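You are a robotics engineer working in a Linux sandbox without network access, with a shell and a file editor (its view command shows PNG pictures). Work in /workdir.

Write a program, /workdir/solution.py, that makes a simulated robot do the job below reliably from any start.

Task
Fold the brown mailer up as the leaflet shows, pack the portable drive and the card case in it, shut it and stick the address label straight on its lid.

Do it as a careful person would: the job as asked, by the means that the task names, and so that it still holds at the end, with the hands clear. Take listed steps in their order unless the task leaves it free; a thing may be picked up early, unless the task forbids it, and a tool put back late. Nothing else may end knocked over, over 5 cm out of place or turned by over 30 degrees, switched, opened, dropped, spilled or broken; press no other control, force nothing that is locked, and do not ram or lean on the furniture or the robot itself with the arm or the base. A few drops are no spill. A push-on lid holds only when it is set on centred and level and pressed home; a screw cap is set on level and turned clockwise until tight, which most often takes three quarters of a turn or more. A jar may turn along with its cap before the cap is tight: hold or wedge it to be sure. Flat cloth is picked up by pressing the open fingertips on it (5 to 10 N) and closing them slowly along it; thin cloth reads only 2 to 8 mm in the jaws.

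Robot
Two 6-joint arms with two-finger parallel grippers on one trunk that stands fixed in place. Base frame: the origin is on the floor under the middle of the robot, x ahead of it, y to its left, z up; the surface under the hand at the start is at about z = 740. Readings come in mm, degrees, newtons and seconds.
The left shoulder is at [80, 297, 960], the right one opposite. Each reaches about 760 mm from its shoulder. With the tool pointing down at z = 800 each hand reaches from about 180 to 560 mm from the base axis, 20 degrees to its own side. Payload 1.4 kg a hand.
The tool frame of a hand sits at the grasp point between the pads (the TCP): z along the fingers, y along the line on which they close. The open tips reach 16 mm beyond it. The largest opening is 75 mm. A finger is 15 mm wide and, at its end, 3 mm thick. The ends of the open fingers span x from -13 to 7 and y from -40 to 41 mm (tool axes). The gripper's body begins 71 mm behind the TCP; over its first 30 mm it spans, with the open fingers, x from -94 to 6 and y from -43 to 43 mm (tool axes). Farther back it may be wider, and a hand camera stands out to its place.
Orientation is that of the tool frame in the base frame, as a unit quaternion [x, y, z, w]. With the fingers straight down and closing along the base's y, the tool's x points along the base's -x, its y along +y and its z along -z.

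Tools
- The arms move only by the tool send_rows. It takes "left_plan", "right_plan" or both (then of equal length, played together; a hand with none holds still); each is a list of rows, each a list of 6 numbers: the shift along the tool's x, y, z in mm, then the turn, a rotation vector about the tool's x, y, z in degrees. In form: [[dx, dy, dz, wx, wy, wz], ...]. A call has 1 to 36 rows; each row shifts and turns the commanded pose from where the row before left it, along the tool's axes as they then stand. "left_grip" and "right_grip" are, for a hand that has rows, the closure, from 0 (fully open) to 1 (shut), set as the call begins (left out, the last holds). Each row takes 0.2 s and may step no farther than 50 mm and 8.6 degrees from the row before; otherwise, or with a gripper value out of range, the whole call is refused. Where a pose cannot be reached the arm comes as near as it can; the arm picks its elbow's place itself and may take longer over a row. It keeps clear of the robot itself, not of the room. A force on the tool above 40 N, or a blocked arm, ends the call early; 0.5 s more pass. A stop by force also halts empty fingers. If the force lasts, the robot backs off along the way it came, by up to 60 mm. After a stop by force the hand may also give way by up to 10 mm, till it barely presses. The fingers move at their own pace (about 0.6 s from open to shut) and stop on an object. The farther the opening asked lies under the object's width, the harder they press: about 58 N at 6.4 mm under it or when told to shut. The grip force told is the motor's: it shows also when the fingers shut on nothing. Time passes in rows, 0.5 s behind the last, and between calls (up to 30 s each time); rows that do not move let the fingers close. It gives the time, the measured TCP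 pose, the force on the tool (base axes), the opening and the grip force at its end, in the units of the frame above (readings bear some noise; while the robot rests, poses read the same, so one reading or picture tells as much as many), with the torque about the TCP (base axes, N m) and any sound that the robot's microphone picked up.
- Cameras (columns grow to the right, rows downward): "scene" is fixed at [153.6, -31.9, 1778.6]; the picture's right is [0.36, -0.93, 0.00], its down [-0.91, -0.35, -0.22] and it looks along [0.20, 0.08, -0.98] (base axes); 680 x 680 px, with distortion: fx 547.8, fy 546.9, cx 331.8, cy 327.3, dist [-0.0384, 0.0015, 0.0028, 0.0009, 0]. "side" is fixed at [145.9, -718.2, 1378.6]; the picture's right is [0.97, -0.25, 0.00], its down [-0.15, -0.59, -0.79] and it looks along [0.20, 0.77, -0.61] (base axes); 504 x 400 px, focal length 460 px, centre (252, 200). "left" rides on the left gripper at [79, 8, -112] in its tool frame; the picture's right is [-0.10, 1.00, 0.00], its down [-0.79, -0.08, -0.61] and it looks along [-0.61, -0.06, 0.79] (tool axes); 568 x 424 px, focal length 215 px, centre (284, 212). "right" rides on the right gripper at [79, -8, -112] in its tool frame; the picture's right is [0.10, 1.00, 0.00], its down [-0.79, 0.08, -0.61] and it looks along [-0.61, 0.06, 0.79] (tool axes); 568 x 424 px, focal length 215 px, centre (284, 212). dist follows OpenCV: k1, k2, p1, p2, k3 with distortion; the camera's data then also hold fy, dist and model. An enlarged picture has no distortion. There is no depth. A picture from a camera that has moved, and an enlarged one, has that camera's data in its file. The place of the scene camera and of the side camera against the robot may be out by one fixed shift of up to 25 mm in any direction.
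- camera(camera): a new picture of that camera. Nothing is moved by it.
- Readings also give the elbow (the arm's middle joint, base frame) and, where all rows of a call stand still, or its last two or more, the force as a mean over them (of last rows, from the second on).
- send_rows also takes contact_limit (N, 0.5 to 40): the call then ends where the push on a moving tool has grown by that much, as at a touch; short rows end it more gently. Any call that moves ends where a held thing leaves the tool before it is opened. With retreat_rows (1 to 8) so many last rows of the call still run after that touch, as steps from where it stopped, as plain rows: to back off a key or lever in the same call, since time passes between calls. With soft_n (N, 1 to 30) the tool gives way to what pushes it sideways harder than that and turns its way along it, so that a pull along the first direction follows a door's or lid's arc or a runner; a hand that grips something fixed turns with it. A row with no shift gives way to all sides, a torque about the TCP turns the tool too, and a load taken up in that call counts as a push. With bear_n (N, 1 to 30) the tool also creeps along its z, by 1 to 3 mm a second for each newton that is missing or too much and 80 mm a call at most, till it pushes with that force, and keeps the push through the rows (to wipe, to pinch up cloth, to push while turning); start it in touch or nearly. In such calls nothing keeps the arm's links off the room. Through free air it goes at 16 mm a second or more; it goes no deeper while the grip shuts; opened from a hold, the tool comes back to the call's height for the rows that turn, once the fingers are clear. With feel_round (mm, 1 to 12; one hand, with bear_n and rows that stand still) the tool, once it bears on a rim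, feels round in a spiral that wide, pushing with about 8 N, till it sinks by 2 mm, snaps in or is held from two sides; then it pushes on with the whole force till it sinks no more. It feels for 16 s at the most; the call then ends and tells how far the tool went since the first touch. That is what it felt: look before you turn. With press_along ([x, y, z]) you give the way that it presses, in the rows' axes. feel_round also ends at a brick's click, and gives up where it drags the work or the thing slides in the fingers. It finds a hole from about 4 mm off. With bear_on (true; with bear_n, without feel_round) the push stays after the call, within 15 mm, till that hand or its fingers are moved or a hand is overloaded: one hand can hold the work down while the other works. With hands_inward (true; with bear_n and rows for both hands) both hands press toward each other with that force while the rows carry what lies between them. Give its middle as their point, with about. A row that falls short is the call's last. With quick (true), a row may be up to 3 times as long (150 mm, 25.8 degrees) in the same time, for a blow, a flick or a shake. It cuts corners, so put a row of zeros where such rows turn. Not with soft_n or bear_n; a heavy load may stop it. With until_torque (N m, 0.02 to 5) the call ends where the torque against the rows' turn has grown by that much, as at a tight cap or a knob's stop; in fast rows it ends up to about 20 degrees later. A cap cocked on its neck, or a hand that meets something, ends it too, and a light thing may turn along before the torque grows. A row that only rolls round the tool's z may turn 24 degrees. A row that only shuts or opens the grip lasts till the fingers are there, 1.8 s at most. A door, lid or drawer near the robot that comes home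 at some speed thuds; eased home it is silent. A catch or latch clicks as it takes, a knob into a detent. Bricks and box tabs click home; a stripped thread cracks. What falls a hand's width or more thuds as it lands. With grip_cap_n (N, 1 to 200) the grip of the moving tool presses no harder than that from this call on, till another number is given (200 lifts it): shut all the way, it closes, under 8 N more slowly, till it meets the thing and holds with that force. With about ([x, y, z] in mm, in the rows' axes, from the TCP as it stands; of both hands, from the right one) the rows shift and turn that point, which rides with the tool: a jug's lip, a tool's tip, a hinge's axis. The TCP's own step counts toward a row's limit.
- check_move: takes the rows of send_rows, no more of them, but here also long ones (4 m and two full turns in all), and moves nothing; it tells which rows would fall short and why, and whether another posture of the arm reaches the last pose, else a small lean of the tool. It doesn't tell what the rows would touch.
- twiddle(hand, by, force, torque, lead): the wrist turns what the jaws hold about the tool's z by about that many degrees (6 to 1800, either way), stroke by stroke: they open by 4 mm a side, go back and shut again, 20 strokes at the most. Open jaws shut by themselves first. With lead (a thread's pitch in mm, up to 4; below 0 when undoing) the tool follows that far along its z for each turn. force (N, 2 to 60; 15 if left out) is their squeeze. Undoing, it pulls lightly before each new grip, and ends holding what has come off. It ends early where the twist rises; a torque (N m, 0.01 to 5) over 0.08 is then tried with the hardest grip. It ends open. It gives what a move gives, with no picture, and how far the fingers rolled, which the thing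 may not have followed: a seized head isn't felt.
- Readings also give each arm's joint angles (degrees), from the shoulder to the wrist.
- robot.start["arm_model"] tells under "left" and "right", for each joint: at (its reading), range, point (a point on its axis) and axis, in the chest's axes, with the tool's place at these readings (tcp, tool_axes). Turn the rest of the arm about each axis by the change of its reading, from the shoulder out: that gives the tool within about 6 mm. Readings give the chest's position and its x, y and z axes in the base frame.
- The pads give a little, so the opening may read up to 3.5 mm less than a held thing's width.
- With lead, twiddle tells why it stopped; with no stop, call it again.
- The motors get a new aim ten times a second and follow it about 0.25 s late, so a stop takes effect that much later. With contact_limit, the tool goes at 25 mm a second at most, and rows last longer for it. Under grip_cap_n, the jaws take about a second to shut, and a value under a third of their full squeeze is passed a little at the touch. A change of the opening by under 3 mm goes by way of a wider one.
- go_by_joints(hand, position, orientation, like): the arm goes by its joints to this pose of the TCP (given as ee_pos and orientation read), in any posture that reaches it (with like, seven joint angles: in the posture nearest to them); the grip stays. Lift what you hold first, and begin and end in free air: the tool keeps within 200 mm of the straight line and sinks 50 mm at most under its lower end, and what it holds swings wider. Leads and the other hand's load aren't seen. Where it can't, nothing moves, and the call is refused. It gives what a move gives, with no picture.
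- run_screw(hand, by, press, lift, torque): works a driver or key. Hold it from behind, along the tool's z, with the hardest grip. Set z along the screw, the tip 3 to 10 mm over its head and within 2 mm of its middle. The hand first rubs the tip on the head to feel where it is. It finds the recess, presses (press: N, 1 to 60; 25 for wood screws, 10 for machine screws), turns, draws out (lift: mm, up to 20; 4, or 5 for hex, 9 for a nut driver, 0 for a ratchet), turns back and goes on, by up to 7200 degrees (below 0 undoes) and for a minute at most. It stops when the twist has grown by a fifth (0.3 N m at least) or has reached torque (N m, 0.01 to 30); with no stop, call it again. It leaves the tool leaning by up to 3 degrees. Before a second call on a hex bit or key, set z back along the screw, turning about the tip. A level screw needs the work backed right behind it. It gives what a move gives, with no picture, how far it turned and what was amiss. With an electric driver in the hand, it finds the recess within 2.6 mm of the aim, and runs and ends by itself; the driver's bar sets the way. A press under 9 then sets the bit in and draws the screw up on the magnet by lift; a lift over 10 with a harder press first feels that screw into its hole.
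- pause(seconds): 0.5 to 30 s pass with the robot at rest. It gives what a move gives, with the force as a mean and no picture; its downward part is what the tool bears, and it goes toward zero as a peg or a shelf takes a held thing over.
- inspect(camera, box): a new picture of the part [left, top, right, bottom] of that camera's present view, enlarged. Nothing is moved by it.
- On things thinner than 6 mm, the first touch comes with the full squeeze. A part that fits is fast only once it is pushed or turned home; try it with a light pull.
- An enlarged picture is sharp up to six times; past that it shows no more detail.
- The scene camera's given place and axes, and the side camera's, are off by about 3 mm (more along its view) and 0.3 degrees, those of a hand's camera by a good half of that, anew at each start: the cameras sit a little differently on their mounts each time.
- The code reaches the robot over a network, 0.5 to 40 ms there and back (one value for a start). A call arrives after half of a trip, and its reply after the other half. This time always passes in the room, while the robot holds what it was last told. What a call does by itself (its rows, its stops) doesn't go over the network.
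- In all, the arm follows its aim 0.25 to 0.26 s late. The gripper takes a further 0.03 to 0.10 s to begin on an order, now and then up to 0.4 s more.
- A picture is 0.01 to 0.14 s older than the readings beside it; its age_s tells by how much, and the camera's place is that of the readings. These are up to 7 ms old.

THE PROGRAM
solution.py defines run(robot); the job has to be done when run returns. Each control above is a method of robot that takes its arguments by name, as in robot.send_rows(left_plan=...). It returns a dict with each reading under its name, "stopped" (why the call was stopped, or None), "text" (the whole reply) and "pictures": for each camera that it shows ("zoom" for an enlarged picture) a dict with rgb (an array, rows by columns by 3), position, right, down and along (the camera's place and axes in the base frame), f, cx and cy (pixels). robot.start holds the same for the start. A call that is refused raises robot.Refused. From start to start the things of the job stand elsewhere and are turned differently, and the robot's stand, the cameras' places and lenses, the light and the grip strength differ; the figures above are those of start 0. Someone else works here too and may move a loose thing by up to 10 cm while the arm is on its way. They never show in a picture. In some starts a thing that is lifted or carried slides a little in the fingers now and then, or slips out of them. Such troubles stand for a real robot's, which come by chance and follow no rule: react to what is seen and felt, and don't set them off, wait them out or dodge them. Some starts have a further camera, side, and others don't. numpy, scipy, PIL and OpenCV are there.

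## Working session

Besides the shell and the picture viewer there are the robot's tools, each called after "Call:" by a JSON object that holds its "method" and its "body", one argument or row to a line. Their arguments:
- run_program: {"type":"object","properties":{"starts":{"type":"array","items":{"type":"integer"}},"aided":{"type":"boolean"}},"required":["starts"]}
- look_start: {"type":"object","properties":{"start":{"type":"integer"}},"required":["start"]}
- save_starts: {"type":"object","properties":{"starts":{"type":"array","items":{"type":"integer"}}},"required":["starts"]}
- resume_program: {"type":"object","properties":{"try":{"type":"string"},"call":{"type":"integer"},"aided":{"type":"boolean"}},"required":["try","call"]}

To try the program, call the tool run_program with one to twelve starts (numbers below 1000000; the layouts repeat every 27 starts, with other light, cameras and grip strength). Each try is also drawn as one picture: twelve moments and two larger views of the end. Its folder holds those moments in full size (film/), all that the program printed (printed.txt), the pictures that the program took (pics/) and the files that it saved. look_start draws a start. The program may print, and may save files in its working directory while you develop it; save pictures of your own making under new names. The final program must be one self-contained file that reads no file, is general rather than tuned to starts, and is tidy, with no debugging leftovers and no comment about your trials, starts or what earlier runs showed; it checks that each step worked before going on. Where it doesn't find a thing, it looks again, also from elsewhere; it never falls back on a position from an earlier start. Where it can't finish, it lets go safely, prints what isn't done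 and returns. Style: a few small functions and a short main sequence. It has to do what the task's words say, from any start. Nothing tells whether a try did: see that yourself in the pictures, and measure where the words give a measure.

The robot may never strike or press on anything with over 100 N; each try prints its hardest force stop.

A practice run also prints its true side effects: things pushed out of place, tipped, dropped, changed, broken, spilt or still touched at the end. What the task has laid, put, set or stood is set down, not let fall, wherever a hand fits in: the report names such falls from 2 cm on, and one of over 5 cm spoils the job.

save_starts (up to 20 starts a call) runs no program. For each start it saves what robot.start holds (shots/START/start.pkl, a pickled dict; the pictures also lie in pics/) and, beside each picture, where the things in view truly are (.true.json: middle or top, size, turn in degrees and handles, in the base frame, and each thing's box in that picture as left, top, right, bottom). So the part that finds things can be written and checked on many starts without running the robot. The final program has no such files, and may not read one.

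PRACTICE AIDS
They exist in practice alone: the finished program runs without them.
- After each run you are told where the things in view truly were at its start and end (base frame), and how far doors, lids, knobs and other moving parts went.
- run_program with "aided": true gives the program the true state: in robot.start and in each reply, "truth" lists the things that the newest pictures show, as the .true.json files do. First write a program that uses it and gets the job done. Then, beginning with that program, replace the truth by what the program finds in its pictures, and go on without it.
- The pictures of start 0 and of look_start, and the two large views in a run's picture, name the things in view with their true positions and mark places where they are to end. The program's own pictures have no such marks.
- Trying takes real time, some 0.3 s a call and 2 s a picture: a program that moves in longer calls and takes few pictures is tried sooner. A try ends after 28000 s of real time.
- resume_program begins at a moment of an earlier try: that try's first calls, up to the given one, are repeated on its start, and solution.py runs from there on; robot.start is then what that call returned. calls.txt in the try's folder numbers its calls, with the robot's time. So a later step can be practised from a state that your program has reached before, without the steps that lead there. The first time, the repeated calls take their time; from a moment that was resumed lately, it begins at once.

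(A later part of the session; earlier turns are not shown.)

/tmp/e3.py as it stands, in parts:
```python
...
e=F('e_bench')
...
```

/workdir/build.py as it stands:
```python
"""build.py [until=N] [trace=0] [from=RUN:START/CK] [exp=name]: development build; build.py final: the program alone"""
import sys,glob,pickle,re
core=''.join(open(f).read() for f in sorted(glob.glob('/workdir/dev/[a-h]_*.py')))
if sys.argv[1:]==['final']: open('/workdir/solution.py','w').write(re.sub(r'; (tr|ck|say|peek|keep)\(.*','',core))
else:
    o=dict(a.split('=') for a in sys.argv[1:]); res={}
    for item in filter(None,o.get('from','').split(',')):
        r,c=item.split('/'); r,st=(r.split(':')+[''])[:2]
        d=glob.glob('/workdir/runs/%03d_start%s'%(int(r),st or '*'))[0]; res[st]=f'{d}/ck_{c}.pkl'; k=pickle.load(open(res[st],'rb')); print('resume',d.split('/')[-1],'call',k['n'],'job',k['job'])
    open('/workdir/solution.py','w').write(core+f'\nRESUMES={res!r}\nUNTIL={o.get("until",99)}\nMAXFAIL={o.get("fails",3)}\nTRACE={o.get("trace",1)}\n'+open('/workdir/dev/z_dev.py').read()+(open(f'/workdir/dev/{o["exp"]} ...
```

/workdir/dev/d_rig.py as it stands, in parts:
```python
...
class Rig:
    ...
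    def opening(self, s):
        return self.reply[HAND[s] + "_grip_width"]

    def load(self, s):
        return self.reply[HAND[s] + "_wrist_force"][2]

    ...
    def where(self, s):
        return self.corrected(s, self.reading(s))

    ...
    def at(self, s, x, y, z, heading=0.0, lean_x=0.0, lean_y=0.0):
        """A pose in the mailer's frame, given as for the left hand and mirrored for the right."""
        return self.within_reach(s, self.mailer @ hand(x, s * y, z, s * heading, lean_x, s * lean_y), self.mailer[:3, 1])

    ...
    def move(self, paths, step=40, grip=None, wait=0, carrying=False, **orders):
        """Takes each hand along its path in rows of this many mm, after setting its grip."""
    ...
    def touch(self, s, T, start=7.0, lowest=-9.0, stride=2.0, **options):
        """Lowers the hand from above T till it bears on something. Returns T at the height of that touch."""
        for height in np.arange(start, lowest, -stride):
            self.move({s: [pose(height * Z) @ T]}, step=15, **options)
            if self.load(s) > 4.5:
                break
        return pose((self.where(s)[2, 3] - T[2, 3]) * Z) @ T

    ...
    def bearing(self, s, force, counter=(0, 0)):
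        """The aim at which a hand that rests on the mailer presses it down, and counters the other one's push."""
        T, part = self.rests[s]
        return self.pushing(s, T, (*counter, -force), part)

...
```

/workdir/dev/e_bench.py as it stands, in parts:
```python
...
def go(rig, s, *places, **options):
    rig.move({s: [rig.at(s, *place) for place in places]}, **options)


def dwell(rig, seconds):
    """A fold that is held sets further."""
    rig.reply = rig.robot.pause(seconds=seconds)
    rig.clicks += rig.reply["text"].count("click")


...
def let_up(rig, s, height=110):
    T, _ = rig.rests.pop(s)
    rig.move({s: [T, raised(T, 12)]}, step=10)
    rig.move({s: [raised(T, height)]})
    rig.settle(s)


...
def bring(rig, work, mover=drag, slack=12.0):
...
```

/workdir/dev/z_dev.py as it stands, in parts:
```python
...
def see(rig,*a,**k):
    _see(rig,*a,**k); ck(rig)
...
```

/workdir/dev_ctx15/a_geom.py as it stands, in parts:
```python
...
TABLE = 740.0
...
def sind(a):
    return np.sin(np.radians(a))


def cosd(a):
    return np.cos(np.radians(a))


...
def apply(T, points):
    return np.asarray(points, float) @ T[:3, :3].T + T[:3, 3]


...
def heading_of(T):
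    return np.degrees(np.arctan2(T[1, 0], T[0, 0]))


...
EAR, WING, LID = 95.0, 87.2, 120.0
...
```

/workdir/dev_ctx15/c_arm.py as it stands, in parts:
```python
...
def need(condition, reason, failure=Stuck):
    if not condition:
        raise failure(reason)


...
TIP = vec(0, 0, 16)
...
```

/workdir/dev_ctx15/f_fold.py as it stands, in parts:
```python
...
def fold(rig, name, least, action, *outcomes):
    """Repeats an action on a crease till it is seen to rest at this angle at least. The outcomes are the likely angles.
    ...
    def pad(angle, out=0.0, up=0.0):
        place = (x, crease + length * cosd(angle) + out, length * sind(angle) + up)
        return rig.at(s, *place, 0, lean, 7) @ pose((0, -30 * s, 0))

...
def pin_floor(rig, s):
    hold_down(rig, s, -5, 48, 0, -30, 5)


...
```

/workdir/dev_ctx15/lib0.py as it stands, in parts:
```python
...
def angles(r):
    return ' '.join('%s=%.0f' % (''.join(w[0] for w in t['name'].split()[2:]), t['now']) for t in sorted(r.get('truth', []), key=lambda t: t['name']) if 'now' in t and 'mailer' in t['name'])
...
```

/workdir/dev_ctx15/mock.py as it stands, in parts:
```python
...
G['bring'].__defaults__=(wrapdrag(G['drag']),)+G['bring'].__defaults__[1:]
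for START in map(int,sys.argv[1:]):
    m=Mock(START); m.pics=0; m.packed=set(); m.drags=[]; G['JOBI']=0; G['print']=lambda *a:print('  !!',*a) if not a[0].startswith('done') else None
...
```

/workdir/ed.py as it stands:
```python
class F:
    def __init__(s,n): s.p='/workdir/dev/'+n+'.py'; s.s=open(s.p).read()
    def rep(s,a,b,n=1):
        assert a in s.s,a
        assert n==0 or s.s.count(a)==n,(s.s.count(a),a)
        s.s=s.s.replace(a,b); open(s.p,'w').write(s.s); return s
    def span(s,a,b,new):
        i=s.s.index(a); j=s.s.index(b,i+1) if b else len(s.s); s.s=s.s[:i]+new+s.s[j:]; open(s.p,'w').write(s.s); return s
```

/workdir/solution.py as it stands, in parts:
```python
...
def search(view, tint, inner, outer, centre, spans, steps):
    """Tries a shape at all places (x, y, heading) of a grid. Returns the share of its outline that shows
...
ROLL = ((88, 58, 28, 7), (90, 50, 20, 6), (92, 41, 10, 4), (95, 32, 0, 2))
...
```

```bash
cd /workdir; cat > /tmp/e.py <<'EOF'
from ed import F
F('f_fold').rep('def scoop(rig, s, x, crease, edge, push):\n    """Bends a flat flap up: one pad, nearly upright, slides along the table to its edge, pushes on it and takes it along."""\n    length = edge - crease\n',
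'''def scoop(rig, s, x, crease, edge, most, pushes):
    """Bends a flat flap up to this angle: one pad, nearly upright, slides along the table to its edge,
    pushes on it and takes it along. The pushes are the forces at the start and at the end."""
    length, push = edge - crease, pushes[0]
''').rep('''(30, 3.5), (40, 3.5), (50, 3.5)):
        T = pad(angle, 0, level)
''','''(30, 3.5), (38, 3.5), (most, 3.5)):
        T, push = pad(angle, 0, level), np.interp(angle, (20, most), pushes)
''').rep('''> 1.6 * push:
            break
''','''> 1.6 * push:
            break
    dwell(rig, 3)
''').rep("scoop(rig, s, 195, WING, 141, 15)","scoop(rig, s, 195, WING, 141, 50, (15, 15))").rep('''    scoop(rig, s, 0, 165, 228.3, 13)
    let_up(rig, -s)
''','''    scoop(rig, s, 0, 165, 228.3, 45, (13, 10))
    let_up(rig, -s)


def flatten_side(rig, s):
    """Takes some of the curl out of a side flap by holding it down."""
    bring(rig, "walls" if s > 0 else "right side")
    pin_floor(rig, -s)
    bends = np.linspace(rig.angles["inner", s] + 20, 10, 5)
    go(rig, s, (0, 180, 110, 0, -20, 5), grip=1)
    go(rig, s, *[(0, 168 + 48 * cosd(bend), 48 * sind(bend) + 3, 0, -20, 5) for bend in bends], step=10)
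    rig.rests[s] = rig.touch(s, rig.at(s, 0, 216, 3, 0, -20, 5)), TIP
    rig.move({s: [rig.bearing(s, 10)]}, step=12)
    dwell(rig, 25)
    let_up(rig, s)
    let_up(rig, -s)
    see(rig, {("inner", s): 17}, crease=("inner", s))
''').rep('''        need(rig.load(s) < 20 and apply(rig.where(s), TIP)[2] < TABLE + stage[1] + 17, "an inner wall jams on the ears")
''','''        above = apply(rig.where(s), TIP)[2] - TABLE - stage[1]
        need(rig.load(s) < 20 and above < 17, "an inner wall jams on the ears")
        need(above > -12, "a side flap has slipped off the finger")
''').rep('''        fold(rig, ("inner", s), 10, curl_side, {("inner", s): 18})
''','''        fold(rig, ("inner", s), 10, curl_side, {("inner", s): 15})
        for _ in range(2):
            if rig.angles["inner", s] > 20:
                flatten_side(rig, s)
''')
F('e_bench').rep('''                if apply(rig.where(s), TIP)[2] < TABLE + 250 and rig.opening(s) < 60:
                    rig.move({s: [rig.where(s)]}, grip=1 - (rig.opening(s) + 12) / 75, grip_cap_n=200, wait=3)
''','''                opening = max(rig.opening(s) + 12, 50 * (rig.opening(s) > 7))
                if apply(rig.where(s), TIP)[2] < TABLE + 250 and opening < 72:
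                    rig.move({s: [rig.where(s)]}, grip=1 - opening / 75, grip_cap_n=200, wait=3)
''').rep('''"packing": 370, "lid"''','''"packing": 370 + np.clip(4.5 * heading_of(rig.mailer), 0, 60), "lid"''')
EOF
python3 -c "import sys; sys.path.insert(0,'.'); exec(open('/tmp/e.py').read())"
python3 - <<'EOF'
s=open('/workdir/dev/mock.py').read()
s=s.replace("for START in map(int,sys.argv[1:]):","""if 'H' in os.environ:
    def spin(rig): rig.mean[46]=float(os.environ['H'])
    G['JOB']=G['JOB'][:5]+(('spin',spin),)+G['JOB'][5:]
if 'I' in os.environ:
    _fl=fake_look
    def fake_look(rig,cameras,*guesses,**k):
        g=[{n:(float(os.environ['I']) if a==15 and n[0]=='inner' else a) for n,a in x.items()} for x in guesses]; return _fl(rig,cameras,*g,**k)
    G['Rig'].look=fake_look
_need=G['need']; G['need']=lambda c,r,*a:_need(c or 'slipped off the finger' in r,r,*a)
for START in map(int,sys.argv[1:]):""")
open('/workdir/dev/mock.py','w').write(s)
EOF
python3 build.py fails=8; (for h in 6 14 -8 -16; do echo H=$h; H=$h python3 dev/mock.py 1 7 | cut -c1-500; done) > /tmp/a.txt & (for i in 30 60; do echo I=$i; I=$i python3 dev/mock.py 2 7 11 24| cut -c1-500; done) > /tmp/b.txt; wait; cat /tmp/a.txt /tmp/b.txt
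```

```text
H=6
start 1: 1045 s, 573 calls, 162 pics ['d 570,370 c19'] [[385, -30, 0], [408, -25, 0], [400, 78, 0], [408, -25, 0], [397, -25, 0], [370, -25, 0]]
    stick_label/take_label: feederr 6
start 7: 1071 s, 596 calls, 173 pics ['c 560,343 c23', 'd 570,273 c22'] [[283, -57, 0], [390, -25, 0], [390, 49, 0], [390, -25, 0], [397, -25, 0], [370, -25, 0], [357, -25, 0]]
    stick_label/take_label: feederr 5
H=14
start 1: 1046 s, 573 calls, 162 pics ['d 570,370 c19'] [[385, -30, 0], [408, -25, 0], [400, 78, 0], [408, -25, 0], [430, -25, 0], [370, -25, 0]]
    stick_label/take_label: feederr 6
start 7: 1073 s, 596 calls, 173 pics ['c 560,343 c23', 'd 570,273 c22'] [[283, -57, 0], [390, -25, 0], [390, 49, 0], [390, -25, 0], [430, -25, 0], [370, -25, 0], [357, -25, 0]]
    stick_label/take_label: feederr 5
H=-8
start 1: 1033 s, 561 calls, 159 pics ['d 570,370 c19'] [[385, -30, 0], [408, -25, 0], [400, 78, 0], [408, -25, 0], [370, -25, 0]]
    stick_label/take_label: feederr 6
start 7: 1059 s, 584 calls, 170 pics ['c 560,343 c23', 'd 570,273 c22'] [[283, -57, 0], [390, -25, 0], [390, 49, 0], [390, -25, 0], [370, -25, 0], [357, -25, 0]]
    stick_label/take_label: feederr 5
H=-16
start 1: 1033 s, 561 calls, 159 pics ['d 570,370 c19'] [[385, -30, 0], [408, -25, 0], [400, 78, 0], [408, -25, 0], [370, -25, 0]]
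    stick_label/take_label: feederr 6
start 7: 1060 s, 584 calls, 170 pics ['c 560,343 c23', 'd 570,273 c22'] [[283, -57, 0], [390, -25, 0], [390, 49, 0], [390, -25, 0], [370, -25, 0], [357, -25, 0]]
    stick_label/take_label: feederr 5
I=30
start 2: 1121 s, 596 calls, 169 pics ['d 570,413 c25'] [[385, 31, 0], [408, 47, 0], [400, 180, 0], [408, 47, 0], [370, -25, 0]]
    put_in/carry: slabl 6; stick_label/take_label: feederr 6
start 7: 1145 s, 618 calls, 180 pics ['c 560,343 c23', 'd 570,273 c22'] [[283, -57, 0], [390, -25, 0], [390, 49, 0], [390, -25, 0], [370, -25, 0], [357, -25, 0]]
    stick_label/take_label: feederr 5
start 11: 1100 s, 577 calls, 171 pics ['d 570,342 c25', 'c 560,272 c22'] [[385, -48, 0], [408, -25, 0], [370, -25, 0]]
    blank1@0.1: leaflet 1; blank1@0.2: leaflet 5; stick_label/take_label: feederr 6
start 24: 1108 s, 577 calls, 171 pics ['c 560,280 c23', 'd 570,210 c22'] [[292, -100, 0], [399, -25, 0], [370, -25, 0]]
I=60
start 2: 1122 s, 596 calls, 169 pics ['d 570,413 c25'] [[385, 31, 0], [408, 47, 0], [400, 180, 0], [408, 47, 0], [370, -25, 0]]
    put_in/carry: slabl 6; stick_label/take_label: feederr 6
start 7: 1145 s, 618 calls, 180 pics ['c 560,343 c23', 'd 570,273 c22'] [[283, -57, 0], [390, -25, 0], [390, 49, 0], [390, -25, 0], [370, -25, 0], [357, -25, 0]]
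    stick_label/take_label: feederr 5
start 11: 1101 s, 577 calls, 171 pics ['d 570,342 c25', 'c 560,272 c22'] [[385, -48, 0], [408, -25, 0], [370, -25, 0]]
    blank1@0.1: leaflet 1; blank1@0.2: leaflet 5; stick_label/take_label: feederr 6
start 24: 1109 s, 577 calls, 171 pics ['c 560,280 c23', 'd 570,210 c22'] [[292, -100, 0], [399, -25, 0], [370, -25, 0]]
```

```bash
cd /workdir; cat > /tmp/e.py <<'EOF'
from ed import F
F('f_fold').rep('''need(above > -12, "a side''','''need(above > -12 or stage != ROLL[0], "a side''')
EOF
python3 -c "import sys; sys.path.insert(0,'.'); exec(open('/tmp/e.py').read())"
cat > dev/s3.py <<'EOF'

_scoop=scoop
def scoop(rig,s,x,crease,edge,most,pushes):
    st=int(re.search(r'start(\d+)',os.getcwd())[1])
    if crease>150 and (st,s) in ((81,-1),(87,1),(88,-1)): most,pushes=56,(13,13)
    _scoop(rig,s,x,crease,edge,most,pushes)
EOF
python3 build.py fails=6 exp=s3; python3 -c "compile(open('solution.py').read(),'s','exec')"
```

```text
(no output)
```

Call:
{"method": "run_program", "body": {
  "starts": [81,87,88,95,100,106,83,91,96,99,92,82],
  "aided": true
}}

```text
start 81: the program ran to its end; ended at 1711 s after 1177 calls; force stops 0; side effects: none; picture: runs/089_start81/film.png
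truly, at the start (base frame, mm): brown mailer middle [272.0, 53.0, 741.0], turned -111.0 degrees; portable drive middle [406.0, 312.0, 749.0], turned -96.0 degrees; brown mailer inside top [276.0, 51.0, 743.0], turned -111.0 degrees; card case middle [206.0, 290.0, 748.0], turned -143.0 degrees; address label middle [452.0, -295.0, 815.0], turned -113.0 degrees; brown mailer right outer wall middle [226.0, -69.0, 741.0], turned to 0.0 degrees (shut 90.0, open 0.0); brown mailer right back ear middle [314.0, -94.0, 741.0], turned to 0.0 degrees (shut 90.0, open 0.0); brown mailer right wall top middle [213.0, -101.0, 741.0], turned to 0.0 degrees (shut 90.0, open 0.0); brown mailer right inner wall middle [201.0, -133.0, 741.0], turned to 0.0 degrees (shut 90.0, open 0.0); brown mailer back wall middle [359.0, 19.0, 741.0], turned to -0.0 degrees (shut 90.0, open 0.0); brown mailer right front ear middle [143.0, -29.0, 741.0], turned to -0.0 degrees (shut 90.0, open 0.0); brown mailer right lid wing middle [406.0, -117.0, 741.0], turned to 0.0 degrees (shut 90.0, open 0.0); brown mailer front wall middle [186.0, 86.0, 741.0], turned to 0.0 degrees (shut 90.0, open 0.0); brown mailer left outer wall middle [319.0, 174.0, 741.0], turned to 0.0 degrees (shut 90.0, open 0.0); brown mailer left front ear middle [230.0, 200.0, 741.0], turned to -0.0 degrees (shut 90.0, open 0.0); brown mailer left wall top middle [331.0, 207.0, 741.0], turned to 0.0 degrees (shut 90.0, open 0.0)
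truly, at the end (base frame, mm): brown mailer middle [493.0, -25.0, 741.0], turned -79.0 degrees; brown mailer inside top [497.0, -25.0, 743.0], turned -79.0 degrees; card case middle [487.0, 10.0, 751.0], turned -169.0 degrees; address label middle [503.0, -45.0, 804.0], turned -80.0 degrees; label feeder middle [487.0, -310.0, 777.0], turned -113.0 degrees; brown mailer right wall top middle [512.0, -119.0, 805.0], turned to 87.0 degrees (shut 90.0, open 0.0); brown mailer left wall top middle [475.0, 68.0, 805.0], turned to 80.8 degrees (shut 90.0, open 0.0); brown mailer right front ear middle [475.0, -126.0, 774.0], turned to 89.5 degrees (shut 90.0, open 0.0); brown mailer right outer wall middle [512.0, -122.0, 773.0], turned to 89.6 degrees (shut 90.0, open 0.0); brown mailer left outer wall middle [474.0, 71.0, 773.0], turned to 89.6 degrees (shut 90.0, open 0.0); brown mailer left back ear middle [507.0, 74.0, 771.0], turned to 89.6 degrees (shut 90.0, open 0.0); brown mailer right inner wall middle [511.0, -115.0, 774.0], turned to 92.3 degrees (shut 90.0, open 0.0); brown mailer left inner wall middle [475.0, 64.0, 775.0], turned to 98.5 degrees (shut 90.0, open 0.0); brown mailer right lid wing middle [509.0, -106.0, 779.0], turned to 101.7 degrees (shut 90.0, open 0.0); brown mailer left lid wing middle [477.0, 55.0, 779.0], turned to 101.4 degrees (shut 90.0, open 0.0); brown mailer left front ear middle [438.0, 61.0, 774.0], turned to 89.5 degrees (shut 90.0, open 0.0)
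truly, parts that move: brown mailer right outer wall turns from 90 (shut) to 0 (open) degrees: 0 at the start, -2.3 to 90.8 on the way, 89.6 at the end; brown mailer right back ear turns from 90 (shut) to 0 (open) degrees: 0 at the start, -11.2 to 135.1 on the way, 89.6 at the end; brown mailer right wall top turns from 90 (shut) to 0 (open) degrees: 0 at the start, -0.3 to 89.5 on the way, 87 at the end; brown mailer right inner wall turns from 90 (shut) to 0 (open) degrees: 0 at the start, 0 to 122.1 on the way, 92.3 at the end; brown mailer back wall turns from 90 (shut) to 0 (open) degrees: -0 at the start, -0.1 to 99.5 on the way, 91.2 at the end; brown mailer right front ear turns from 90 (shut) to 0 (open) degrees: -0 at the start, -18.5 to 137.2 on the way, 89.5 at the end; brown mailer right lid wing turns from 90 (shut) to 0 (open) degrees: 0 at the start, -0.2 to 169.9 on the way, 101.7 at the end; brown mailer front wall turns from 90 (shut) to 0 (open) degrees: 0 at the start, 0 to 143 on the way, 84.3 at the end
done: calls 1177 t=1710 real 2119 cpu 74

start 87: the program ran to its end; ended at 1676 s after 1101 calls; force stops 0; side effects: none; picture: runs/089_start87/film.png
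truly, at the start (base frame, mm): brown mailer middle [291.0, -68.0, 741.0], turned -83.0 degrees; portable drive middle [287.0, 225.0, 749.0], turned 56.0 degrees; brown mailer inside top [295.0, -67.0, 743.0], turned -83.0 degrees; card case middle [484.0, 177.0, 748.0], turned -31.0 degrees; address label middle [428.0, -402.0, 815.0], turned -70.0 degrees; brown mailer right wall top middle [311.0, -232.0, 741.0], turned to 0.0 degrees (shut 90.0, open 0.0); brown mailer right outer wall middle [307.0, -197.0, 741.0], turned to 0.0 degrees (shut 90.0, open 0.0); brown mailer right inner wall middle [316.0, -266.0, 741.0], turned to 0.0 degrees (shut 90.0, open 0.0); brown mailer right back ear middle [397.0, -178.0, 741.0], turned to 0.0 degrees (shut 90.0, open 0.0); brown mailer left outer wall middle [275.0, 61.0, 741.0], turned to 0.0 degrees (shut 90.0, open 0.0); brown mailer left wall top middle [271.0, 96.0, 741.0], turned to 0.0 degrees (shut 90.0, open 0.0); brown mailer left inner wall middle [267.0, 130.0, 741.0], turned to 0.0 degrees (shut 90.0, open 0.0); brown mailer right front ear middle [215.0, -201.0, 741.0], turned to -0.0 degrees (shut 90.0, open 0.0); brown mailer left front ear middle [185.0, 42.0, 741.0], turned to -0.0 degrees (shut 90.0, open 0.0); brown mailer left back ear middle [367.0, 65.0, 741.0], turned to 0.0 degrees (shut 90.0, open 0.0); brown mailer back wall middle [384.0, -57.0, 741.0], turned to -0.0 degrees (shut 90.0, open 0.0)
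truly, at the end (base frame, mm): brown mailer middle [491.0, -27.0, 741.0], turned -79.0 degrees; portable drive middle [503.0, -50.0, 752.0], turned 13.0 degrees; brown mailer inside top [495.0, -27.0, 743.0], turned -79.0 degrees; card case middle [488.0, 4.0, 751.0], turned 11.0 degrees; address label middle [499.0, -47.0, 804.0], turned -80.0 degrees; label feeder middle [464.0, -389.0, 777.0], turned -70.0 degrees; brown mailer right wall top middle [510.0, -121.0, 805.0], turned to 84.1 degrees (shut 90.0, open 0.0); brown mailer left wall top middle [473.0, 66.0, 805.0], turned to 87.3 degrees (shut 90.0, open 0.0); brown mailer right front ear middle [474.0, -128.0, 774.0], turned to 89.5 degrees (shut 90.0, open 0.0); brown mailer right outer wall middle [511.0, -124.0, 773.0], turned to 89.6 degrees (shut 90.0, open 0.0); brown mailer left outer wall middle [472.0, 69.0, 773.0], turned to 89.6 degrees (shut 90.0, open 0.0); brown mailer right inner wall middle [509.0, -117.0, 774.0], turned to 95.2 degrees (shut 90.0, open 0.0); brown mailer left back ear middle [506.0, 72.0, 771.0], turned to 89.6 degrees (shut 90.0, open 0.0); brown mailer right lid wing middle [508.0, -109.0, 779.0], turned to 99.9 degrees (shut 90.0, open 0.0); brown mailer left inner wall middle [474.0, 62.0, 774.0], turned to 92.1 degrees (shut 90.0, open 0.0); brown mailer left lid wing middle [476.0, 54.0, 779.0], turned to 100.3 degrees (shut 90.0, open 0.0)
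truly, parts that move: brown mailer right wall top turns from 90 (shut) to 0 (open) degrees: 0 at the start, -2.1 to 86 on the way, 84.1 at the end; brown mailer right outer wall turns from 90 (shut) to 0 (open) degrees: 0 at the start, -1.4 to 91.7 on the way, 89.6 at the end; brown mailer right inner wall turns from 90 (shut) to 0 (open) degrees: 0 at the start, 0 to 120.8 on the way, 95.2 at the end; brown mailer right back ear turns from 90 (shut) to 0 (open) degrees: 0 at the start, -14.3 to 135 on the way, 89.6 at the end; brown mailer left outer wall turns from 90 (shut) to 0 (open) degrees: 0 at the start, -0.1 to 90.4 on the way, 89.6 at the end; brown mailer left wall top turns from 90 (shut) to 0 (open) degrees: 0 at the start, -4.8 to 88.9 on the way, 87.3 at the end; brown mailer left inner wall turns from 90 (shut) to 0 (open) degrees: 0 at the start, -0.1 to 137.4 on the way, 92.1 at the end; brown mailer right front ear turns from 90 (shut) to 0 (open) degrees: -0 at the start, -21.5 to 138.9 on the way, 89.5 at the end
done: calls 1101 t=1676 real 2107 cpu 68

start 88: the program ran to its end; ended at 1960 s after 1315 calls; force stops 2, the hardest at 40 N; side effects: none; picture: runs/089_start88/film.png
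truly, at the start (base frame, mm): brown mailer middle [273.0, -30.0, 741.0], turned -56.0 degrees; portable drive middle [301.0, 253.0, 749.0], turned -35.0 degrees; brown mailer inside top [277.0, -28.0, 743.0], turned -56.0 degrees; card case middle [461.0, 330.0, 748.0], turned -52.0 degrees; address label middle [419.0, -412.0, 815.0], turned -104.0 degrees; brown mailer left lid wing middle [367.0, 165.0, 741.0], turned to 0.0 degrees (shut 90.0, open 0.0); brown mailer left back ear middle [282.0, 123.0, 741.0], turned to 0.0 degrees (shut 90.0, open 0.0); brown mailer front wall middle [196.0, -81.0, 741.0], turned to 0.0 degrees (shut 90.0, open 0.0); brown mailer lid middle [427.0, 72.0, 741.0], turned to -0.0 degrees (shut 90.0, open 0.0); brown mailer right outer wall middle [345.0, -138.0, 741.0], turned to 0.0 degrees (shut 90.0, open 0.0); brown mailer right front ear middle [265.0, -183.0, 741.0], turned to -0.0 degrees (shut 90.0, open 0.0); brown mailer back wall middle [351.0, 22.0, 741.0], turned to -0.0 degrees (shut 90.0, open 0.0); brown mailer tuck flap middle [500.0, 121.0, 741.0], turned to -0.0 degrees (shut 90.0, open 0.0); brown mailer left wall top middle [182.0, 108.0, 741.0], turned to 0.0 degrees (shut 90.0, open 0.0); brown mailer left outer wall middle [201.0, 79.0, 741.0], turned to 0.0 degrees (shut 90.0, open 0.0); brown mailer left inner wall middle [163.0, 136.0, 741.0], turned to 0.0 degrees (shut 90.0, open 0.0)
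truly, at the end (base frame, mm): brown mailer middle [493.0, -23.0, 741.0], turned -78.0 degrees; portable drive middle [508.0, -48.0, 752.0], turned 13.0 degrees; brown mailer inside top [497.0, -22.0, 743.0], turned -78.0 degrees; card case middle [467.0, 2.0, 751.0], turned 12.0 degrees; address label middle [497.0, -39.0, 804.0], turned -80.0 degrees; brown mailer right wall top middle [513.0, -116.0, 805.0], turned to 82.8 degrees (shut 90.0, open 0.0); brown mailer left wall top middle [474.0, 71.0, 805.0], turned to 87.2 degrees (shut 90.0, open 0.0); brown mailer right front ear middle [477.0, -123.0, 774.0], turned to 89.5 degrees (shut 90.0, open 0.0); brown mailer right outer wall middle [514.0, -119.0, 773.0], turned to 89.6 degrees (shut 90.0, open 0.0); brown mailer left outer wall middle [473.0, 74.0, 773.0], turned to 89.6 degrees (shut 90.0, open 0.0); brown mailer right inner wall middle [512.0, -112.0, 774.0], turned to 96.5 degrees (shut 90.0, open 0.0); brown mailer left back ear middle [506.0, 77.0, 771.0], turned to 89.6 degrees (shut 90.0, open 0.0); brown mailer right lid wing middle [511.0, -104.0, 779.0], turned to 100.0 degrees (shut 90.0, open 0.0); brown mailer left inner wall middle [474.0, 67.0, 774.0], turned to 92.1 degrees (shut 90.0, open 0.0); brown mailer left lid wing middle [477.0, 58.0, 779.0], turned to 101.7 degrees (shut 90.0, open 0.0); brown mailer left front ear middle [437.0, 63.0, 774.0], turned to 89.5 degrees (shut 90.0, open 0.0)
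truly, parts that move: brown mailer left lid wing turns from 90 (shut) to 0 (open) degrees: 0 at the start, -25.9 to 169.8 on the way, 101.7 at the end; brown mailer left back ear turns from 90 (shut) to 0 (open) degrees: 0 at the start, -17.3 to 137.9 on the way, 89.6 at the end; brown mailer front wall turns from 90 (shut) to 0 (open) degrees: 0 at the start, 0 to 145.6 on the way, 84.4 at the end; brown mailer lid turns from 90 (shut) to 0 (open) degrees: -0 at the start, -29.1 to 91.1 on the way, 91.1 at the end; brown mailer right outer wall turns from 90 (shut) to 0 (open) degrees: 0 at the start, -3.5 to 93.9 on the way, 89.6 at the end; brown mailer right front ear turns from 90 (shut) to 0 (open) degrees: -0 at the start, -25.6 to 139.2 on the way, 89.5 at the end; brown mailer back wall turns from 90 (shut) to 0 (open) degrees: -0 at the start, -0.3 to 97.7 on the way, 91.1 at the end; brown mailer tuck flap turns from 90 (shut) to 0 (open) degrees: -0 at the start, -1.1 to 114.2 on the way, 88.4 at the end
Backing off, as stopped in row 3 (left hand): the force on the tool passed its limit at 40 N (the readings are from after the stop); the commanded pose is now the measured one.
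Backing off, as stopped in row 3 (left hand): the force on the tool passed its limit at 40 N (the readings are from after the stop); the commanded pose is now the measured one.
Backing off, as a side flap has slipped off the finger.
Backing off, as a side flap has slipped off the finger.
Backing off, as a side flap has slipped off the finger.
Backing off, as an inner wall jams on the ears.
done: calls 1315 t=1960 real 2443 cpu 91

start 95: the program ran to its end; ended at 1417 s after 934 calls; force stops 0; side effects: none; picture: runs/089_start95/film.png
truly, at the start (base frame, mm): brown mailer middle [462.0, -17.0, 741.0], turned -87.0 degrees; portable drive middle [465.0, 260.0, 749.0], turned 18.0 degrees; brown mailer inside top [466.0, -17.0, 743.0], turned -87.0 degrees; card case middle [666.0, 205.0, 748.0], turned -58.0 degrees; address label middle [607.0, -422.0, 815.0], turned -118.0 degrees; brown mailer left front ear middle [364.0, 100.0, 741.0], turned to -0.0 degrees (shut 90.0, open 0.0); brown mailer front wall middle [369.0, -22.0, 741.0], turned to 0.0 degrees (shut 90.0, open 0.0); brown mailer right front ear middle [377.0, -144.0, 741.0], turned to -0.0 degrees (shut 90.0, open 0.0); brown mailer left outer wall middle [455.0, 113.0, 741.0], turned to 0.0 degrees (shut 90.0, open 0.0); brown mailer left wall top middle [453.0, 148.0, 741.0], turned to 0.0 degrees (shut 90.0, open 0.0); brown mailer left inner wall middle [451.0, 182.0, 741.0], turned to 0.0 degrees (shut 90.0, open 0.0); brown mailer right outer wall middle [469.0, -147.0, 741.0], turned to 0.0 degrees (shut 90.0, open 0.0); brown mailer right wall top middle [471.0, -182.0, 741.0], turned to 0.0 degrees (shut 90.0, open 0.0); brown mailer right inner wall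 middle [473.0, -216.0, 741.0], turned to 0.0 degrees (shut 90.0, open 0.0); brown mailer left back ear middle [547.0, 110.0, 741.0], turned to 0.0 degrees (shut 90.0, open 0.0); brown mailer back wall middle [555.0, -12.0, 741.0], turned to -0.0 degrees (shut 90.0, open 0.0)
truly, at the end (base frame, mm): brown mailer middle [494.0, -25.0, 741.0], turned -79.0 degrees; portable drive middle [509.0, -41.0, 752.0], turned 10.0 degrees; brown mailer inside top [498.0, -24.0, 743.0], turned -79.0 degrees; card case middle [493.0, 12.0, 751.0], turned 6.0 degrees; address label middle [502.0, -43.0, 804.0], turned -79.0 degrees; brown mailer left wall top middle [476.0, 68.0, 805.0], turned to 86.9 degrees (shut 90.0, open 0.0); brown mailer right wall top middle [512.0, -119.0, 805.0], turned to 83.6 degrees (shut 90.0, open 0.0); brown mailer right front ear middle [476.0, -126.0, 774.0], turned to 89.5 degrees (shut 90.0, open 0.0); brown mailer left outer wall middle [475.0, 72.0, 773.0], turned to 89.6 degrees (shut 90.0, open 0.0); brown mailer right outer wall middle [513.0, -122.0, 773.0], turned to 89.6 degrees (shut 90.0, open 0.0); brown mailer left back ear middle [508.0, 75.0, 771.0], turned to 89.6 degrees (shut 90.0, open 0.0); brown mailer right inner wall middle [511.0, -115.0, 774.0], turned to 95.8 degrees (shut 90.0, open 0.0); brown mailer left inner wall middle [476.0, 64.0, 774.0], turned to 92.5 degrees (shut 90.0, open 0.0); brown mailer left lid wing middle [478.0, 56.0, 779.0], turned to 100.1 degrees (shut 90.0, open 0.0); brown mailer right lid wing middle [510.0, -106.0, 779.0], turned to 101.9 degrees (shut 90.0, open 0.0); brown mailer left front ear middle [439.0, 61.0, 774.0], turned to 89.5 degrees (shut 90.0, open 0.0)
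truly, parts that move: brown mailer left front ear turns from 90 (shut) to 0 (open) degrees: -0 at the start, -20.9 to 136.3 on the way, 89.5 at the end; brown mailer front wall turns from 90 (shut) to 0 (open) degrees: 0 at the start, -0.1 to 143.9 on the way, 84.3 at the end; brown mailer right front ear turns from 90 (shut) to 0 (open) degrees: -0 at the start, -20.9 to 138.4 on the way, 89.5 at the end; brown mailer left outer wall turns from 90 (shut) to 0 (open) degrees: 0 at the start, -0.1 to 90.4 on the way, 89.6 at the end; brown mailer left wall top turns from 90 (shut) to 0 (open) degrees: 0 at the start, -1 to 88.9 on the way, 86.9 at the end; brown mailer left inner wall turns from 90 (shut) to 0 (open) degrees: 0 at the start, -0.1 to 136.3 on the way, 92.5 at the end; brown mailer right outer wall turns from 90 (shut) to 0 (open) degrees: 0 at the start, -0.1 to 90.8 on the way, 89.6 at the end; brown mailer right wall top turns from 90 (shut) to 0 (open) degrees: 0 at the start, -0.2 to 85.7 on the way, 83.6 at the end
done: calls 934 t=1417 real 1851 cpu 62

start 100: the program ran to its end; ended at 1575 s after 1033 calls; force stops 0; side effects: none; picture: runs/089_start100/film.png
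truly, at the start (base frame, mm): brown mailer middle [341.0, -99.0, 741.0], turned -79.0 degrees; portable drive middle [513.0, 307.0, 749.0], turned 43.0 degrees; brown mailer inside top [345.0, -98.0, 743.0], turned -79.0 degrees; card case middle [434.0, 203.0, 748.0], turned 22.0 degrees; address label middle [488.0, -336.0, 815.0], turned -98.0 degrees; brown mailer front wall middle [250.0, -116.0, 741.0], turned to 0.0 degrees (shut 90.0, open 0.0); brown mailer right outer wall middle [366.0, -226.0, 741.0], turned to 0.0 degrees (shut 90.0, open 0.0); brown mailer right front ear middle [275.0, -236.0, 741.0], turned to -0.0 degrees (shut 90.0, open 0.0); brown mailer back wall middle [432.0, -81.0, 741.0], turned to -0.0 degrees (shut 90.0, open 0.0); brown mailer right wall top middle [373.0, -260.0, 741.0], turned to 0.0 degrees (shut 90.0, open 0.0); brown mailer left front ear middle [228.0, 4.0, 741.0], turned to -0.0 degrees (shut 90.0, open 0.0); brown mailer right back ear middle [455.0, -201.0, 741.0], turned to 0.0 degrees (shut 90.0, open 0.0); brown mailer left outer wall middle [316.0, 29.0, 741.0], turned to 0.0 degrees (shut 90.0, open 0.0); brown mailer right inner wall middle [379.0, -294.0, 741.0], turned to 0.0 degrees (shut 90.0, open 0.0); brown mailer left wall top middle [309.0, 63.0, 741.0], turned to 0.0 degrees (shut 90.0, open 0.0); brown mailer left back ear middle [408.0, 39.0, 741.0], turned to 0.0 degrees (shut 90.0, open 0.0)
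truly, at the end (base frame, mm): brown mailer middle [497.0, -25.0, 741.0], turned -78.0 degrees; portable drive middle [510.0, -45.0, 752.0], turned 12.0 degrees; brown mailer inside top [501.0, -24.0, 743.0], turned -78.0 degrees; card case middle [493.0, 11.0, 751.0], turned 11.0 degrees; address label middle [499.0, -45.0, 804.0], turned -80.0 degrees; label feeder middle [526.0, -341.0, 777.0], turned -98.0 degrees; brown mailer right wall top middle [516.0, -118.0, 805.0], turned to 78.3 degrees (shut 90.0, open 0.0); brown mailer left wall top middle [477.0, 68.0, 805.0], turned to 85.9 degrees (shut 90.0, open 0.0); brown mailer right front ear middle [480.0, -126.0, 774.0], turned to 89.5 degrees (shut 90.0, open 0.0); brown mailer right outer wall middle [517.0, -121.0, 773.0], turned to 89.7 degrees (shut 90.0, open 0.0); brown mailer left outer wall middle [477.0, 72.0, 773.0], turned to 89.6 degrees (shut 90.0, open 0.0); brown mailer left back ear middle [510.0, 75.0, 771.0], turned to 89.6 degrees (shut 90.0, open 0.0); brown mailer right inner wall middle [515.0, -114.0, 775.0], turned to 100.9 degrees (shut 90.0, open 0.0); brown mailer left inner wall middle [478.0, 65.0, 774.0], turned to 93.4 degrees (shut 90.0, open 0.0); brown mailer right lid wing middle [514.0, -106.0, 779.0], turned to 99.9 degrees (shut 90.0, open 0.0); brown mailer left lid wing middle [480.0, 56.0, 779.0], turned to 100.4 degrees (shut 90.0, open 0.0)
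truly, parts that move: brown mailer front wall turns from 90 (shut) to 0 (open) degrees: 0 at the start, 0 to 142.8 on the way, 84.2 at the end; brown mailer right outer wall turns from 90 (shut) to 0 (open) degrees: 0 at the start, -3.2 to 91.8 on the way, 89.7 at the end; brown mailer right front ear turns from 90 (shut) to 0 (open) degrees: -0 at the start, -18.1 to 134.4 on the way, 89.5 at the end; brown mailer back wall turns from 90 (shut) to 0 (open) degrees: -0 at the start, -0.1 to 98.6 on the way, 91.2 at the end; brown mailer right wall top turns from 90 (shut) to 0 (open) degrees: 0 at the start, -2.4 to 80 on the way, 78.3 at the end; brown mailer left front ear turns from 90 (shut) to 0 (open) degrees: -0 at the start, -18.1 to 134.2 on the way, 89.5 at the end; brown mailer right back ear turns from 90 (shut) to 0 (open) degrees: 0 at the start, -14.7 to 136.6 on the way, 89.6 at the end; brown mailer left outer wall turns from 90 (shut) to 0 (open) degrees: 0 at the start, -0.1 to 90.4 on the way, 89.6 at the end
done: calls 1033 t=1574 real 2036 cpu 67

start 106: the program ran to its end; ended at 1512 s after 992 calls; force stops 1, the hardest at 40 N; side effects: none; picture: runs/089_start106/film.png
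truly, at the start (base frame, mm): brown mailer middle [283.0, -102.0, 741.0], turned -69.0 degrees; portable drive middle [305.0, 259.0, 749.0], turned -114.0 degrees; brown mailer inside top [287.0, -100.0, 743.0], turned -69.0 degrees; card case middle [430.0, 191.0, 748.0], turned -58.0 degrees; address label middle [393.0, -465.0, 815.0], turned -115.0 degrees; brown mailer right outer wall middle [330.0, -223.0, 741.0], turned to 0.0 degrees (shut 90.0, open 0.0); brown mailer right wall top middle [342.0, -255.0, 741.0], turned to 0.0 degrees (shut 90.0, open 0.0); brown mailer right inner wall middle [354.0, -288.0, 741.0], turned to 0.0 degrees (shut 90.0, open 0.0); brown mailer right back ear middle [412.0, -183.0, 741.0], turned to 0.0 degrees (shut 90.0, open 0.0); brown mailer right front ear middle [241.0, -249.0, 741.0], turned to -0.0 degrees (shut 90.0, open 0.0); brown mailer back wall middle [370.0, -68.0, 741.0], turned to -0.0 degrees (shut 90.0, open 0.0); brown mailer front wall middle [196.0, -135.0, 741.0], turned to 0.0 degrees (shut 90.0, open 0.0); brown mailer left wall top middle [224.0, 52.0, 741.0], turned to 0.0 degrees (shut 90.0, open 0.0); brown mailer left outer wall middle [236.0, 20.0, 741.0], turned to 0.0 degrees (shut 90.0, open 0.0); brown mailer left inner wall middle [211.0, 84.0, 741.0], turned to 0.0 degrees (shut 90.0, open 0.0); brown mailer left back ear middle [325.0, 46.0, 741.0], turned to 0.0 degrees (shut 90.0, open 0.0)
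truly, at the end (base frame, mm): brown mailer middle [493.0, -26.0, 741.0], turned -78.0 degrees; portable drive middle [507.0, -47.0, 752.0], turned -167.0 degrees; brown mailer inside top [497.0, -25.0, 743.0], turned -78.0 degrees; card case middle [491.0, 9.0, 751.0], turned 13.0 degrees; address label middle [502.0, -44.0, 804.0], turned -81.0 degrees; brown mailer left wall top middle [474.0, 68.0, 805.0], turned to 83.3 degrees (shut 90.0, open 0.0); brown mailer right wall top middle [512.0, -119.0, 805.0], turned to 80.1 degrees (shut 90.0, open 0.0); brown mailer right front ear middle [475.0, -126.0, 774.0], turned to 89.5 degrees (shut 90.0, open 0.0); brown mailer left outer wall middle [473.0, 71.0, 773.0], turned to 89.6 degrees (shut 90.0, open 0.0); brown mailer right outer wall middle [513.0, -122.0, 773.0], turned to 89.6 degrees (shut 90.0, open 0.0); brown mailer left back ear middle [507.0, 74.0, 771.0], turned to 89.6 degrees (shut 90.0, open 0.0); brown mailer left inner wall middle [474.0, 64.0, 774.0], turned to 96.0 degrees (shut 90.0, open 0.0); brown mailer right inner wall middle [511.0, -115.0, 775.0], turned to 99.2 degrees (shut 90.0, open 0.0); brown mailer left lid wing middle [477.0, 55.0, 779.0], turned to 100.6 degrees (shut 90.0, open 0.0); brown mailer right lid wing middle [510.0, -107.0, 779.0], turned to 100.3 degrees (shut 90.0, open 0.0); brown mailer left front ear middle [437.0, 60.0, 774.0], turned to 89.5 degrees (shut 90.0, open 0.0)
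truly, parts that move: brown mailer right outer wall turns from 90 (shut) to 0 (open) degrees: 0 at the start, 0 to 91.9 on the way, 89.6 at the end; brown mailer right wall top turns from 90 (shut) to 0 (open) degrees: 0 at the start, -0.5 to 82.7 on the way, 80.1 at the end; brown mailer right inner wall turns from 90 (shut) to 0 (open) degrees: 0 at the start, 0 to 121.5 on the way, 99.2 at the end; brown mailer right back ear turns from 90 (shut) to 0 (open) degrees: 0 at the start, -13.9 to 132.9 on the way, 89.6 at the end; brown mailer right front ear turns from 90 (shut) to 0 (open) degrees: -0 at the start, -22.7 to 138.8 on the way, 89.5 at the end; brown mailer back wall turns from 90 (shut) to 0 (open) degrees: -0 at the start, -0.2 to 100.4 on the way, 90.9 at the end; brown mailer front wall turns from 90 (shut) to 0 (open) degrees: 0 at the start, 0 to 144.5 on the way, 84 at the end; brown mailer left wall top turns from 90 (shut) to 0 (open) degrees: 0 at the start, -3.4 to 85.5 on the way, 83.3 at the end
done: calls 992 t=1512 real 1921 cpu 65

start 83: the program ran to its end; ended at 1622 s after 1083 calls; force stops 0; side effects: none; picture: runs/089_start83/film.png
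truly, at the start (base frame, mm): brown mailer middle [403.0, 4.0, 741.0], turned -114.0 degrees; portable drive middle [400.0, 346.0, 749.0], turned -39.0 degrees; brown mailer inside top [407.0, 2.0, 743.0], turned -114.0 degrees; card case middle [639.0, 327.0, 748.0], turned -47.0 degrees; address label middle [447.0, -313.0, 815.0], turned -59.0 degrees; brown mailer right outer wall middle [351.0, -115.0, 741.0], turned to 0.0 degrees (shut 90.0, open 0.0); brown mailer right front ear middle [270.0, -71.0, 741.0], turned to -0.0 degrees (shut 90.0, open 0.0); brown mailer right wall top middle [337.0, -147.0, 741.0], turned to 0.0 degrees (shut 90.0, open 0.0); brown mailer right inner wall middle [323.0, -178.0, 741.0], turned to 0.0 degrees (shut 90.0, open 0.0); brown mailer front wall middle [318.0, 41.0, 741.0], turned to 0.0 degrees (shut 90.0, open 0.0); brown mailer right back ear middle [438.0, -145.0, 741.0], turned to 0.0 degrees (shut 90.0, open 0.0); brown mailer back wall middle [488.0, -34.0, 741.0], turned to -0.0 degrees (shut 90.0, open 0.0); brown mailer left front ear middle [368.0, 153.0, 741.0], turned to -0.0 degrees (shut 90.0, open 0.0); brown mailer right lid wing middle [528.0, -172.0, 741.0], turned to 0.0 degrees (shut 90.0, open 0.0); label feeder middle [479.0, -293.0, 777.0], turned -59.0 degrees; brown mailer left outer wall middle [455.0, 123.0, 741.0], turned to 0.0 degrees (shut 90.0, open 0.0)
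truly, at the end (base frame, mm): brown mailer middle [491.0, -25.0, 741.0], turned -78.0 degrees; portable drive middle [503.0, -47.0, 752.0], turned 12.0 degrees; brown mailer inside top [495.0, -24.0, 743.0], turned -78.0 degrees; card case middle [489.0, 10.0, 751.0], turned 5.0 degrees; address label middle [502.0, -41.0, 804.0], turned -78.0 degrees; label feeder middle [479.0, -293.0, 777.0], turned -59.0 degrees; brown mailer right wall top middle [511.0, -118.0, 805.0], turned to 86.1 degrees (shut 90.0, open 0.0); brown mailer right front ear middle [474.0, -125.0, 774.0], turned to 89.5 degrees (shut 90.0, open 0.0); brown mailer left wall top middle [472.0, 69.0, 805.0], turned to 87.3 degrees (shut 90.0, open 0.0); brown mailer right outer wall middle [511.0, -121.0, 773.0], turned to 89.6 degrees (shut 90.0, open 0.0); brown mailer right inner wall middle [510.0, -114.0, 774.0], turned to 93.2 degrees (shut 90.0, open 0.0); brown mailer left outer wall middle [472.0, 72.0, 773.0], turned to 89.6 degrees (shut 90.0, open 0.0); brown mailer right lid wing middle [508.0, -105.0, 779.0], turned to 101.5 degrees (shut 90.0, open 0.0); brown mailer left back ear middle [505.0, 75.0, 771.0], turned to 89.6 degrees (shut 90.0, open 0.0); brown mailer left inner wall middle [473.0, 65.0, 774.0], turned to 92.0 degrees (shut 90.0, open 0.0); brown mailer left lid wing middle [475.0, 57.0, 779.0], turned to 99.5 degrees (shut 90.0, open 0.0)
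truly, parts that move: brown mailer right outer wall turns from 90 (shut) to 0 (open) degrees: 0 at the start, -2.8 to 90.7 on the way, 89.6 at the end; brown mailer right front ear turns from 90 (shut) to 0 (open) degrees: -0 at the start, -18.3 to 135.9 on the way, 89.5 at the end; brown mailer right wall top turns from 90 (shut) to 0 (open) degrees: 0 at the start, -2.5 to 89.1 on the way, 86.1 at the end; brown mailer right inner wall turns from 90 (shut) to 0 (open) degrees: 0 at the start, 0 to 124.2 on the way, 93.2 at the end; brown mailer front wall turns from 90 (shut) to 0 (open) degrees: 0 at the start, 0 to 142.9 on the way, 84.3 at the end; brown mailer right back ear turns from 90 (shut) to 0 (open) degrees: 0 at the start, -14 to 135.8 on the way, 89.6 at the end; brown mailer back wall turns from 90 (shut) to 0 (open) degrees: -0 at the start, -0.1 to 97.8 on the way, 91.1 at the end; brown mailer left front ear turns from 90 (shut) to 0 (open) degrees: -0 at the start, -18.3 to 136.3 on the way, 89.5 at the end
done: calls 1083 t=1622 real 2037 cpu 67

start 91: the program ran to its end; ended at 1607 s after 1079 calls; force stops 0; side effects: none; picture: runs/089_start91/film.png
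truly, at the start (base frame, mm): brown mailer middle [397.0, -44.0, 741.0], turned -90.0 degrees; portable drive middle [362.0, 283.0, 749.0], turned -15.0 degrees; brown mailer inside top [401.0, -44.0, 743.0], turned -90.0 degrees; card case middle [584.0, 210.0, 748.0], turned 147.0 degrees; address label middle [527.0, -394.0, 815.0], turned -88.0 degrees; brown mailer left inner wall middle [398.0, 155.0, 741.0], turned to 0.0 degrees (shut 90.0, open 0.0); brown mailer left wall top middle [397.0, 121.0, 741.0], turned to 0.0 degrees (shut 90.0, open 0.0); brown mailer left outer wall middle [397.0, 86.0, 741.0], turned to 0.0 degrees (shut 90.0, open 0.0); brown mailer front wall middle [304.0, -44.0, 741.0], turned to 0.0 degrees (shut 90.0, open 0.0); brown mailer right front ear middle [304.0, -166.0, 741.0], turned to -0.0 degrees (shut 90.0, open 0.0); brown mailer left front ear middle [306.0, 79.0, 741.0], turned to -0.0 degrees (shut 90.0, open 0.0); brown mailer right outer wall middle [396.0, -174.0, 741.0], turned to 0.0 degrees (shut 90.0, open 0.0); brown mailer right wall top middle [396.0, -209.0, 741.0], turned to 0.0 degrees (shut 90.0, open 0.0); brown mailer left back ear middle [489.0, 78.0, 741.0], turned to 0.0 degrees (shut 90.0, open 0.0); brown mailer right inner wall middle [395.0, -243.0, 741.0], turned to 0.0 degrees (shut 90.0, open 0.0); brown mailer right back ear middle [488.0, -167.0, 741.0], turned to 0.0 degrees (shut 90.0, open 0.0)
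truly, at the end (base frame, mm): brown mailer middle [492.0, -22.0, 741.0], turned -78.0 degrees; portable drive middle [504.0, -46.0, 752.0], turned 13.0 degrees; brown mailer inside top [496.0, -21.0, 743.0], turned -78.0 degrees; card case middle [493.0, 11.0, 751.0], turned -168.0 degrees; address label middle [499.0, -39.0, 804.0], turned -79.0 degrees; brown mailer right wall top middle [511.0, -116.0, 805.0], turned to 85.9 degrees (shut 90.0, open 0.0); brown mailer left wall top middle [473.0, 71.0, 805.0], turned to 89.2 degrees (shut 90.0, open 0.0); brown mailer right front ear middle [475.0, -123.0, 774.0], turned to 89.5 degrees (shut 90.0, open 0.0); brown mailer right outer wall middle [512.0, -119.0, 773.0], turned to 89.6 degrees (shut 90.0, open 0.0); brown mailer left outer wall middle [472.0, 74.0, 773.0], turned to 89.6 degrees (shut 90.0, open 0.0); brown mailer right inner wall middle [510.0, -112.0, 774.0], turned to 93.5 degrees (shut 90.0, open 0.0); brown mailer left back ear middle [505.0, 78.0, 771.0], turned to 89.6 degrees (shut 90.0, open 0.0); brown mailer right lid wing middle [509.0, -103.0, 779.0], turned to 101.1 degrees (shut 90.0, open 0.0); brown mailer left inner wall middle [473.0, 67.0, 774.0], turned to 90.1 degrees (shut 90.0, open 0.0); brown mailer left lid wing middle [475.0, 59.0, 779.0], turned to 99.7 degrees (shut 90.0, open 0.0); brown mailer left front ear middle [436.0, 63.0, 774.0], turned to 89.5 degrees (shut 90.0, open 0.0)
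truly, parts that move: brown mailer left inner wall turns from 90 (shut) to 0 (open) degrees: 0 at the start, -0.1 to 106.7 on the way, 90.1 at the end; brown mailer left wall top turns from 90 (shut) to 0 (open) degrees: 0 at the start, -2.4 to 90.7 on the way, 89.2 at the end; brown mailer left outer wall turns from 90 (shut) to 0 (open) degrees: 0 at the start, -0.1 to 90.4 on the way, 89.6 at the end; brown mailer front wall turns from 90 (shut) to 0 (open) degrees: 0 at the start, 0 to 141.7 on the way, 84.5 at the end; brown mailer right front ear turns from 90 (shut) to 0 (open) degrees: -0 at the start, -14.3 to 139.1 on the way, 89.5 at the end; brown mailer left front ear turns from 90 (shut) to 0 (open) degrees: -0 at the start, -14.3 to 134.5 on the way, 89.5 at the end; brown mailer right outer wall turns from 90 (shut) to 0 (open) degrees: 0 at the start, -0.1 to 92.1 on the way, 89.6 at the end; brown mailer right wall top turns from 90 (shut) to 0 (open) degrees: 0 at the start, -0.2 to 88.7 on the way, 85.9 at the end
done: calls 1079 t=1606 real 2049 cpu 71

start 96: the program ran to its end; ended at 1625 s after 1053 calls; force stops 0; side effects: none; picture: runs/089_start96/film.png
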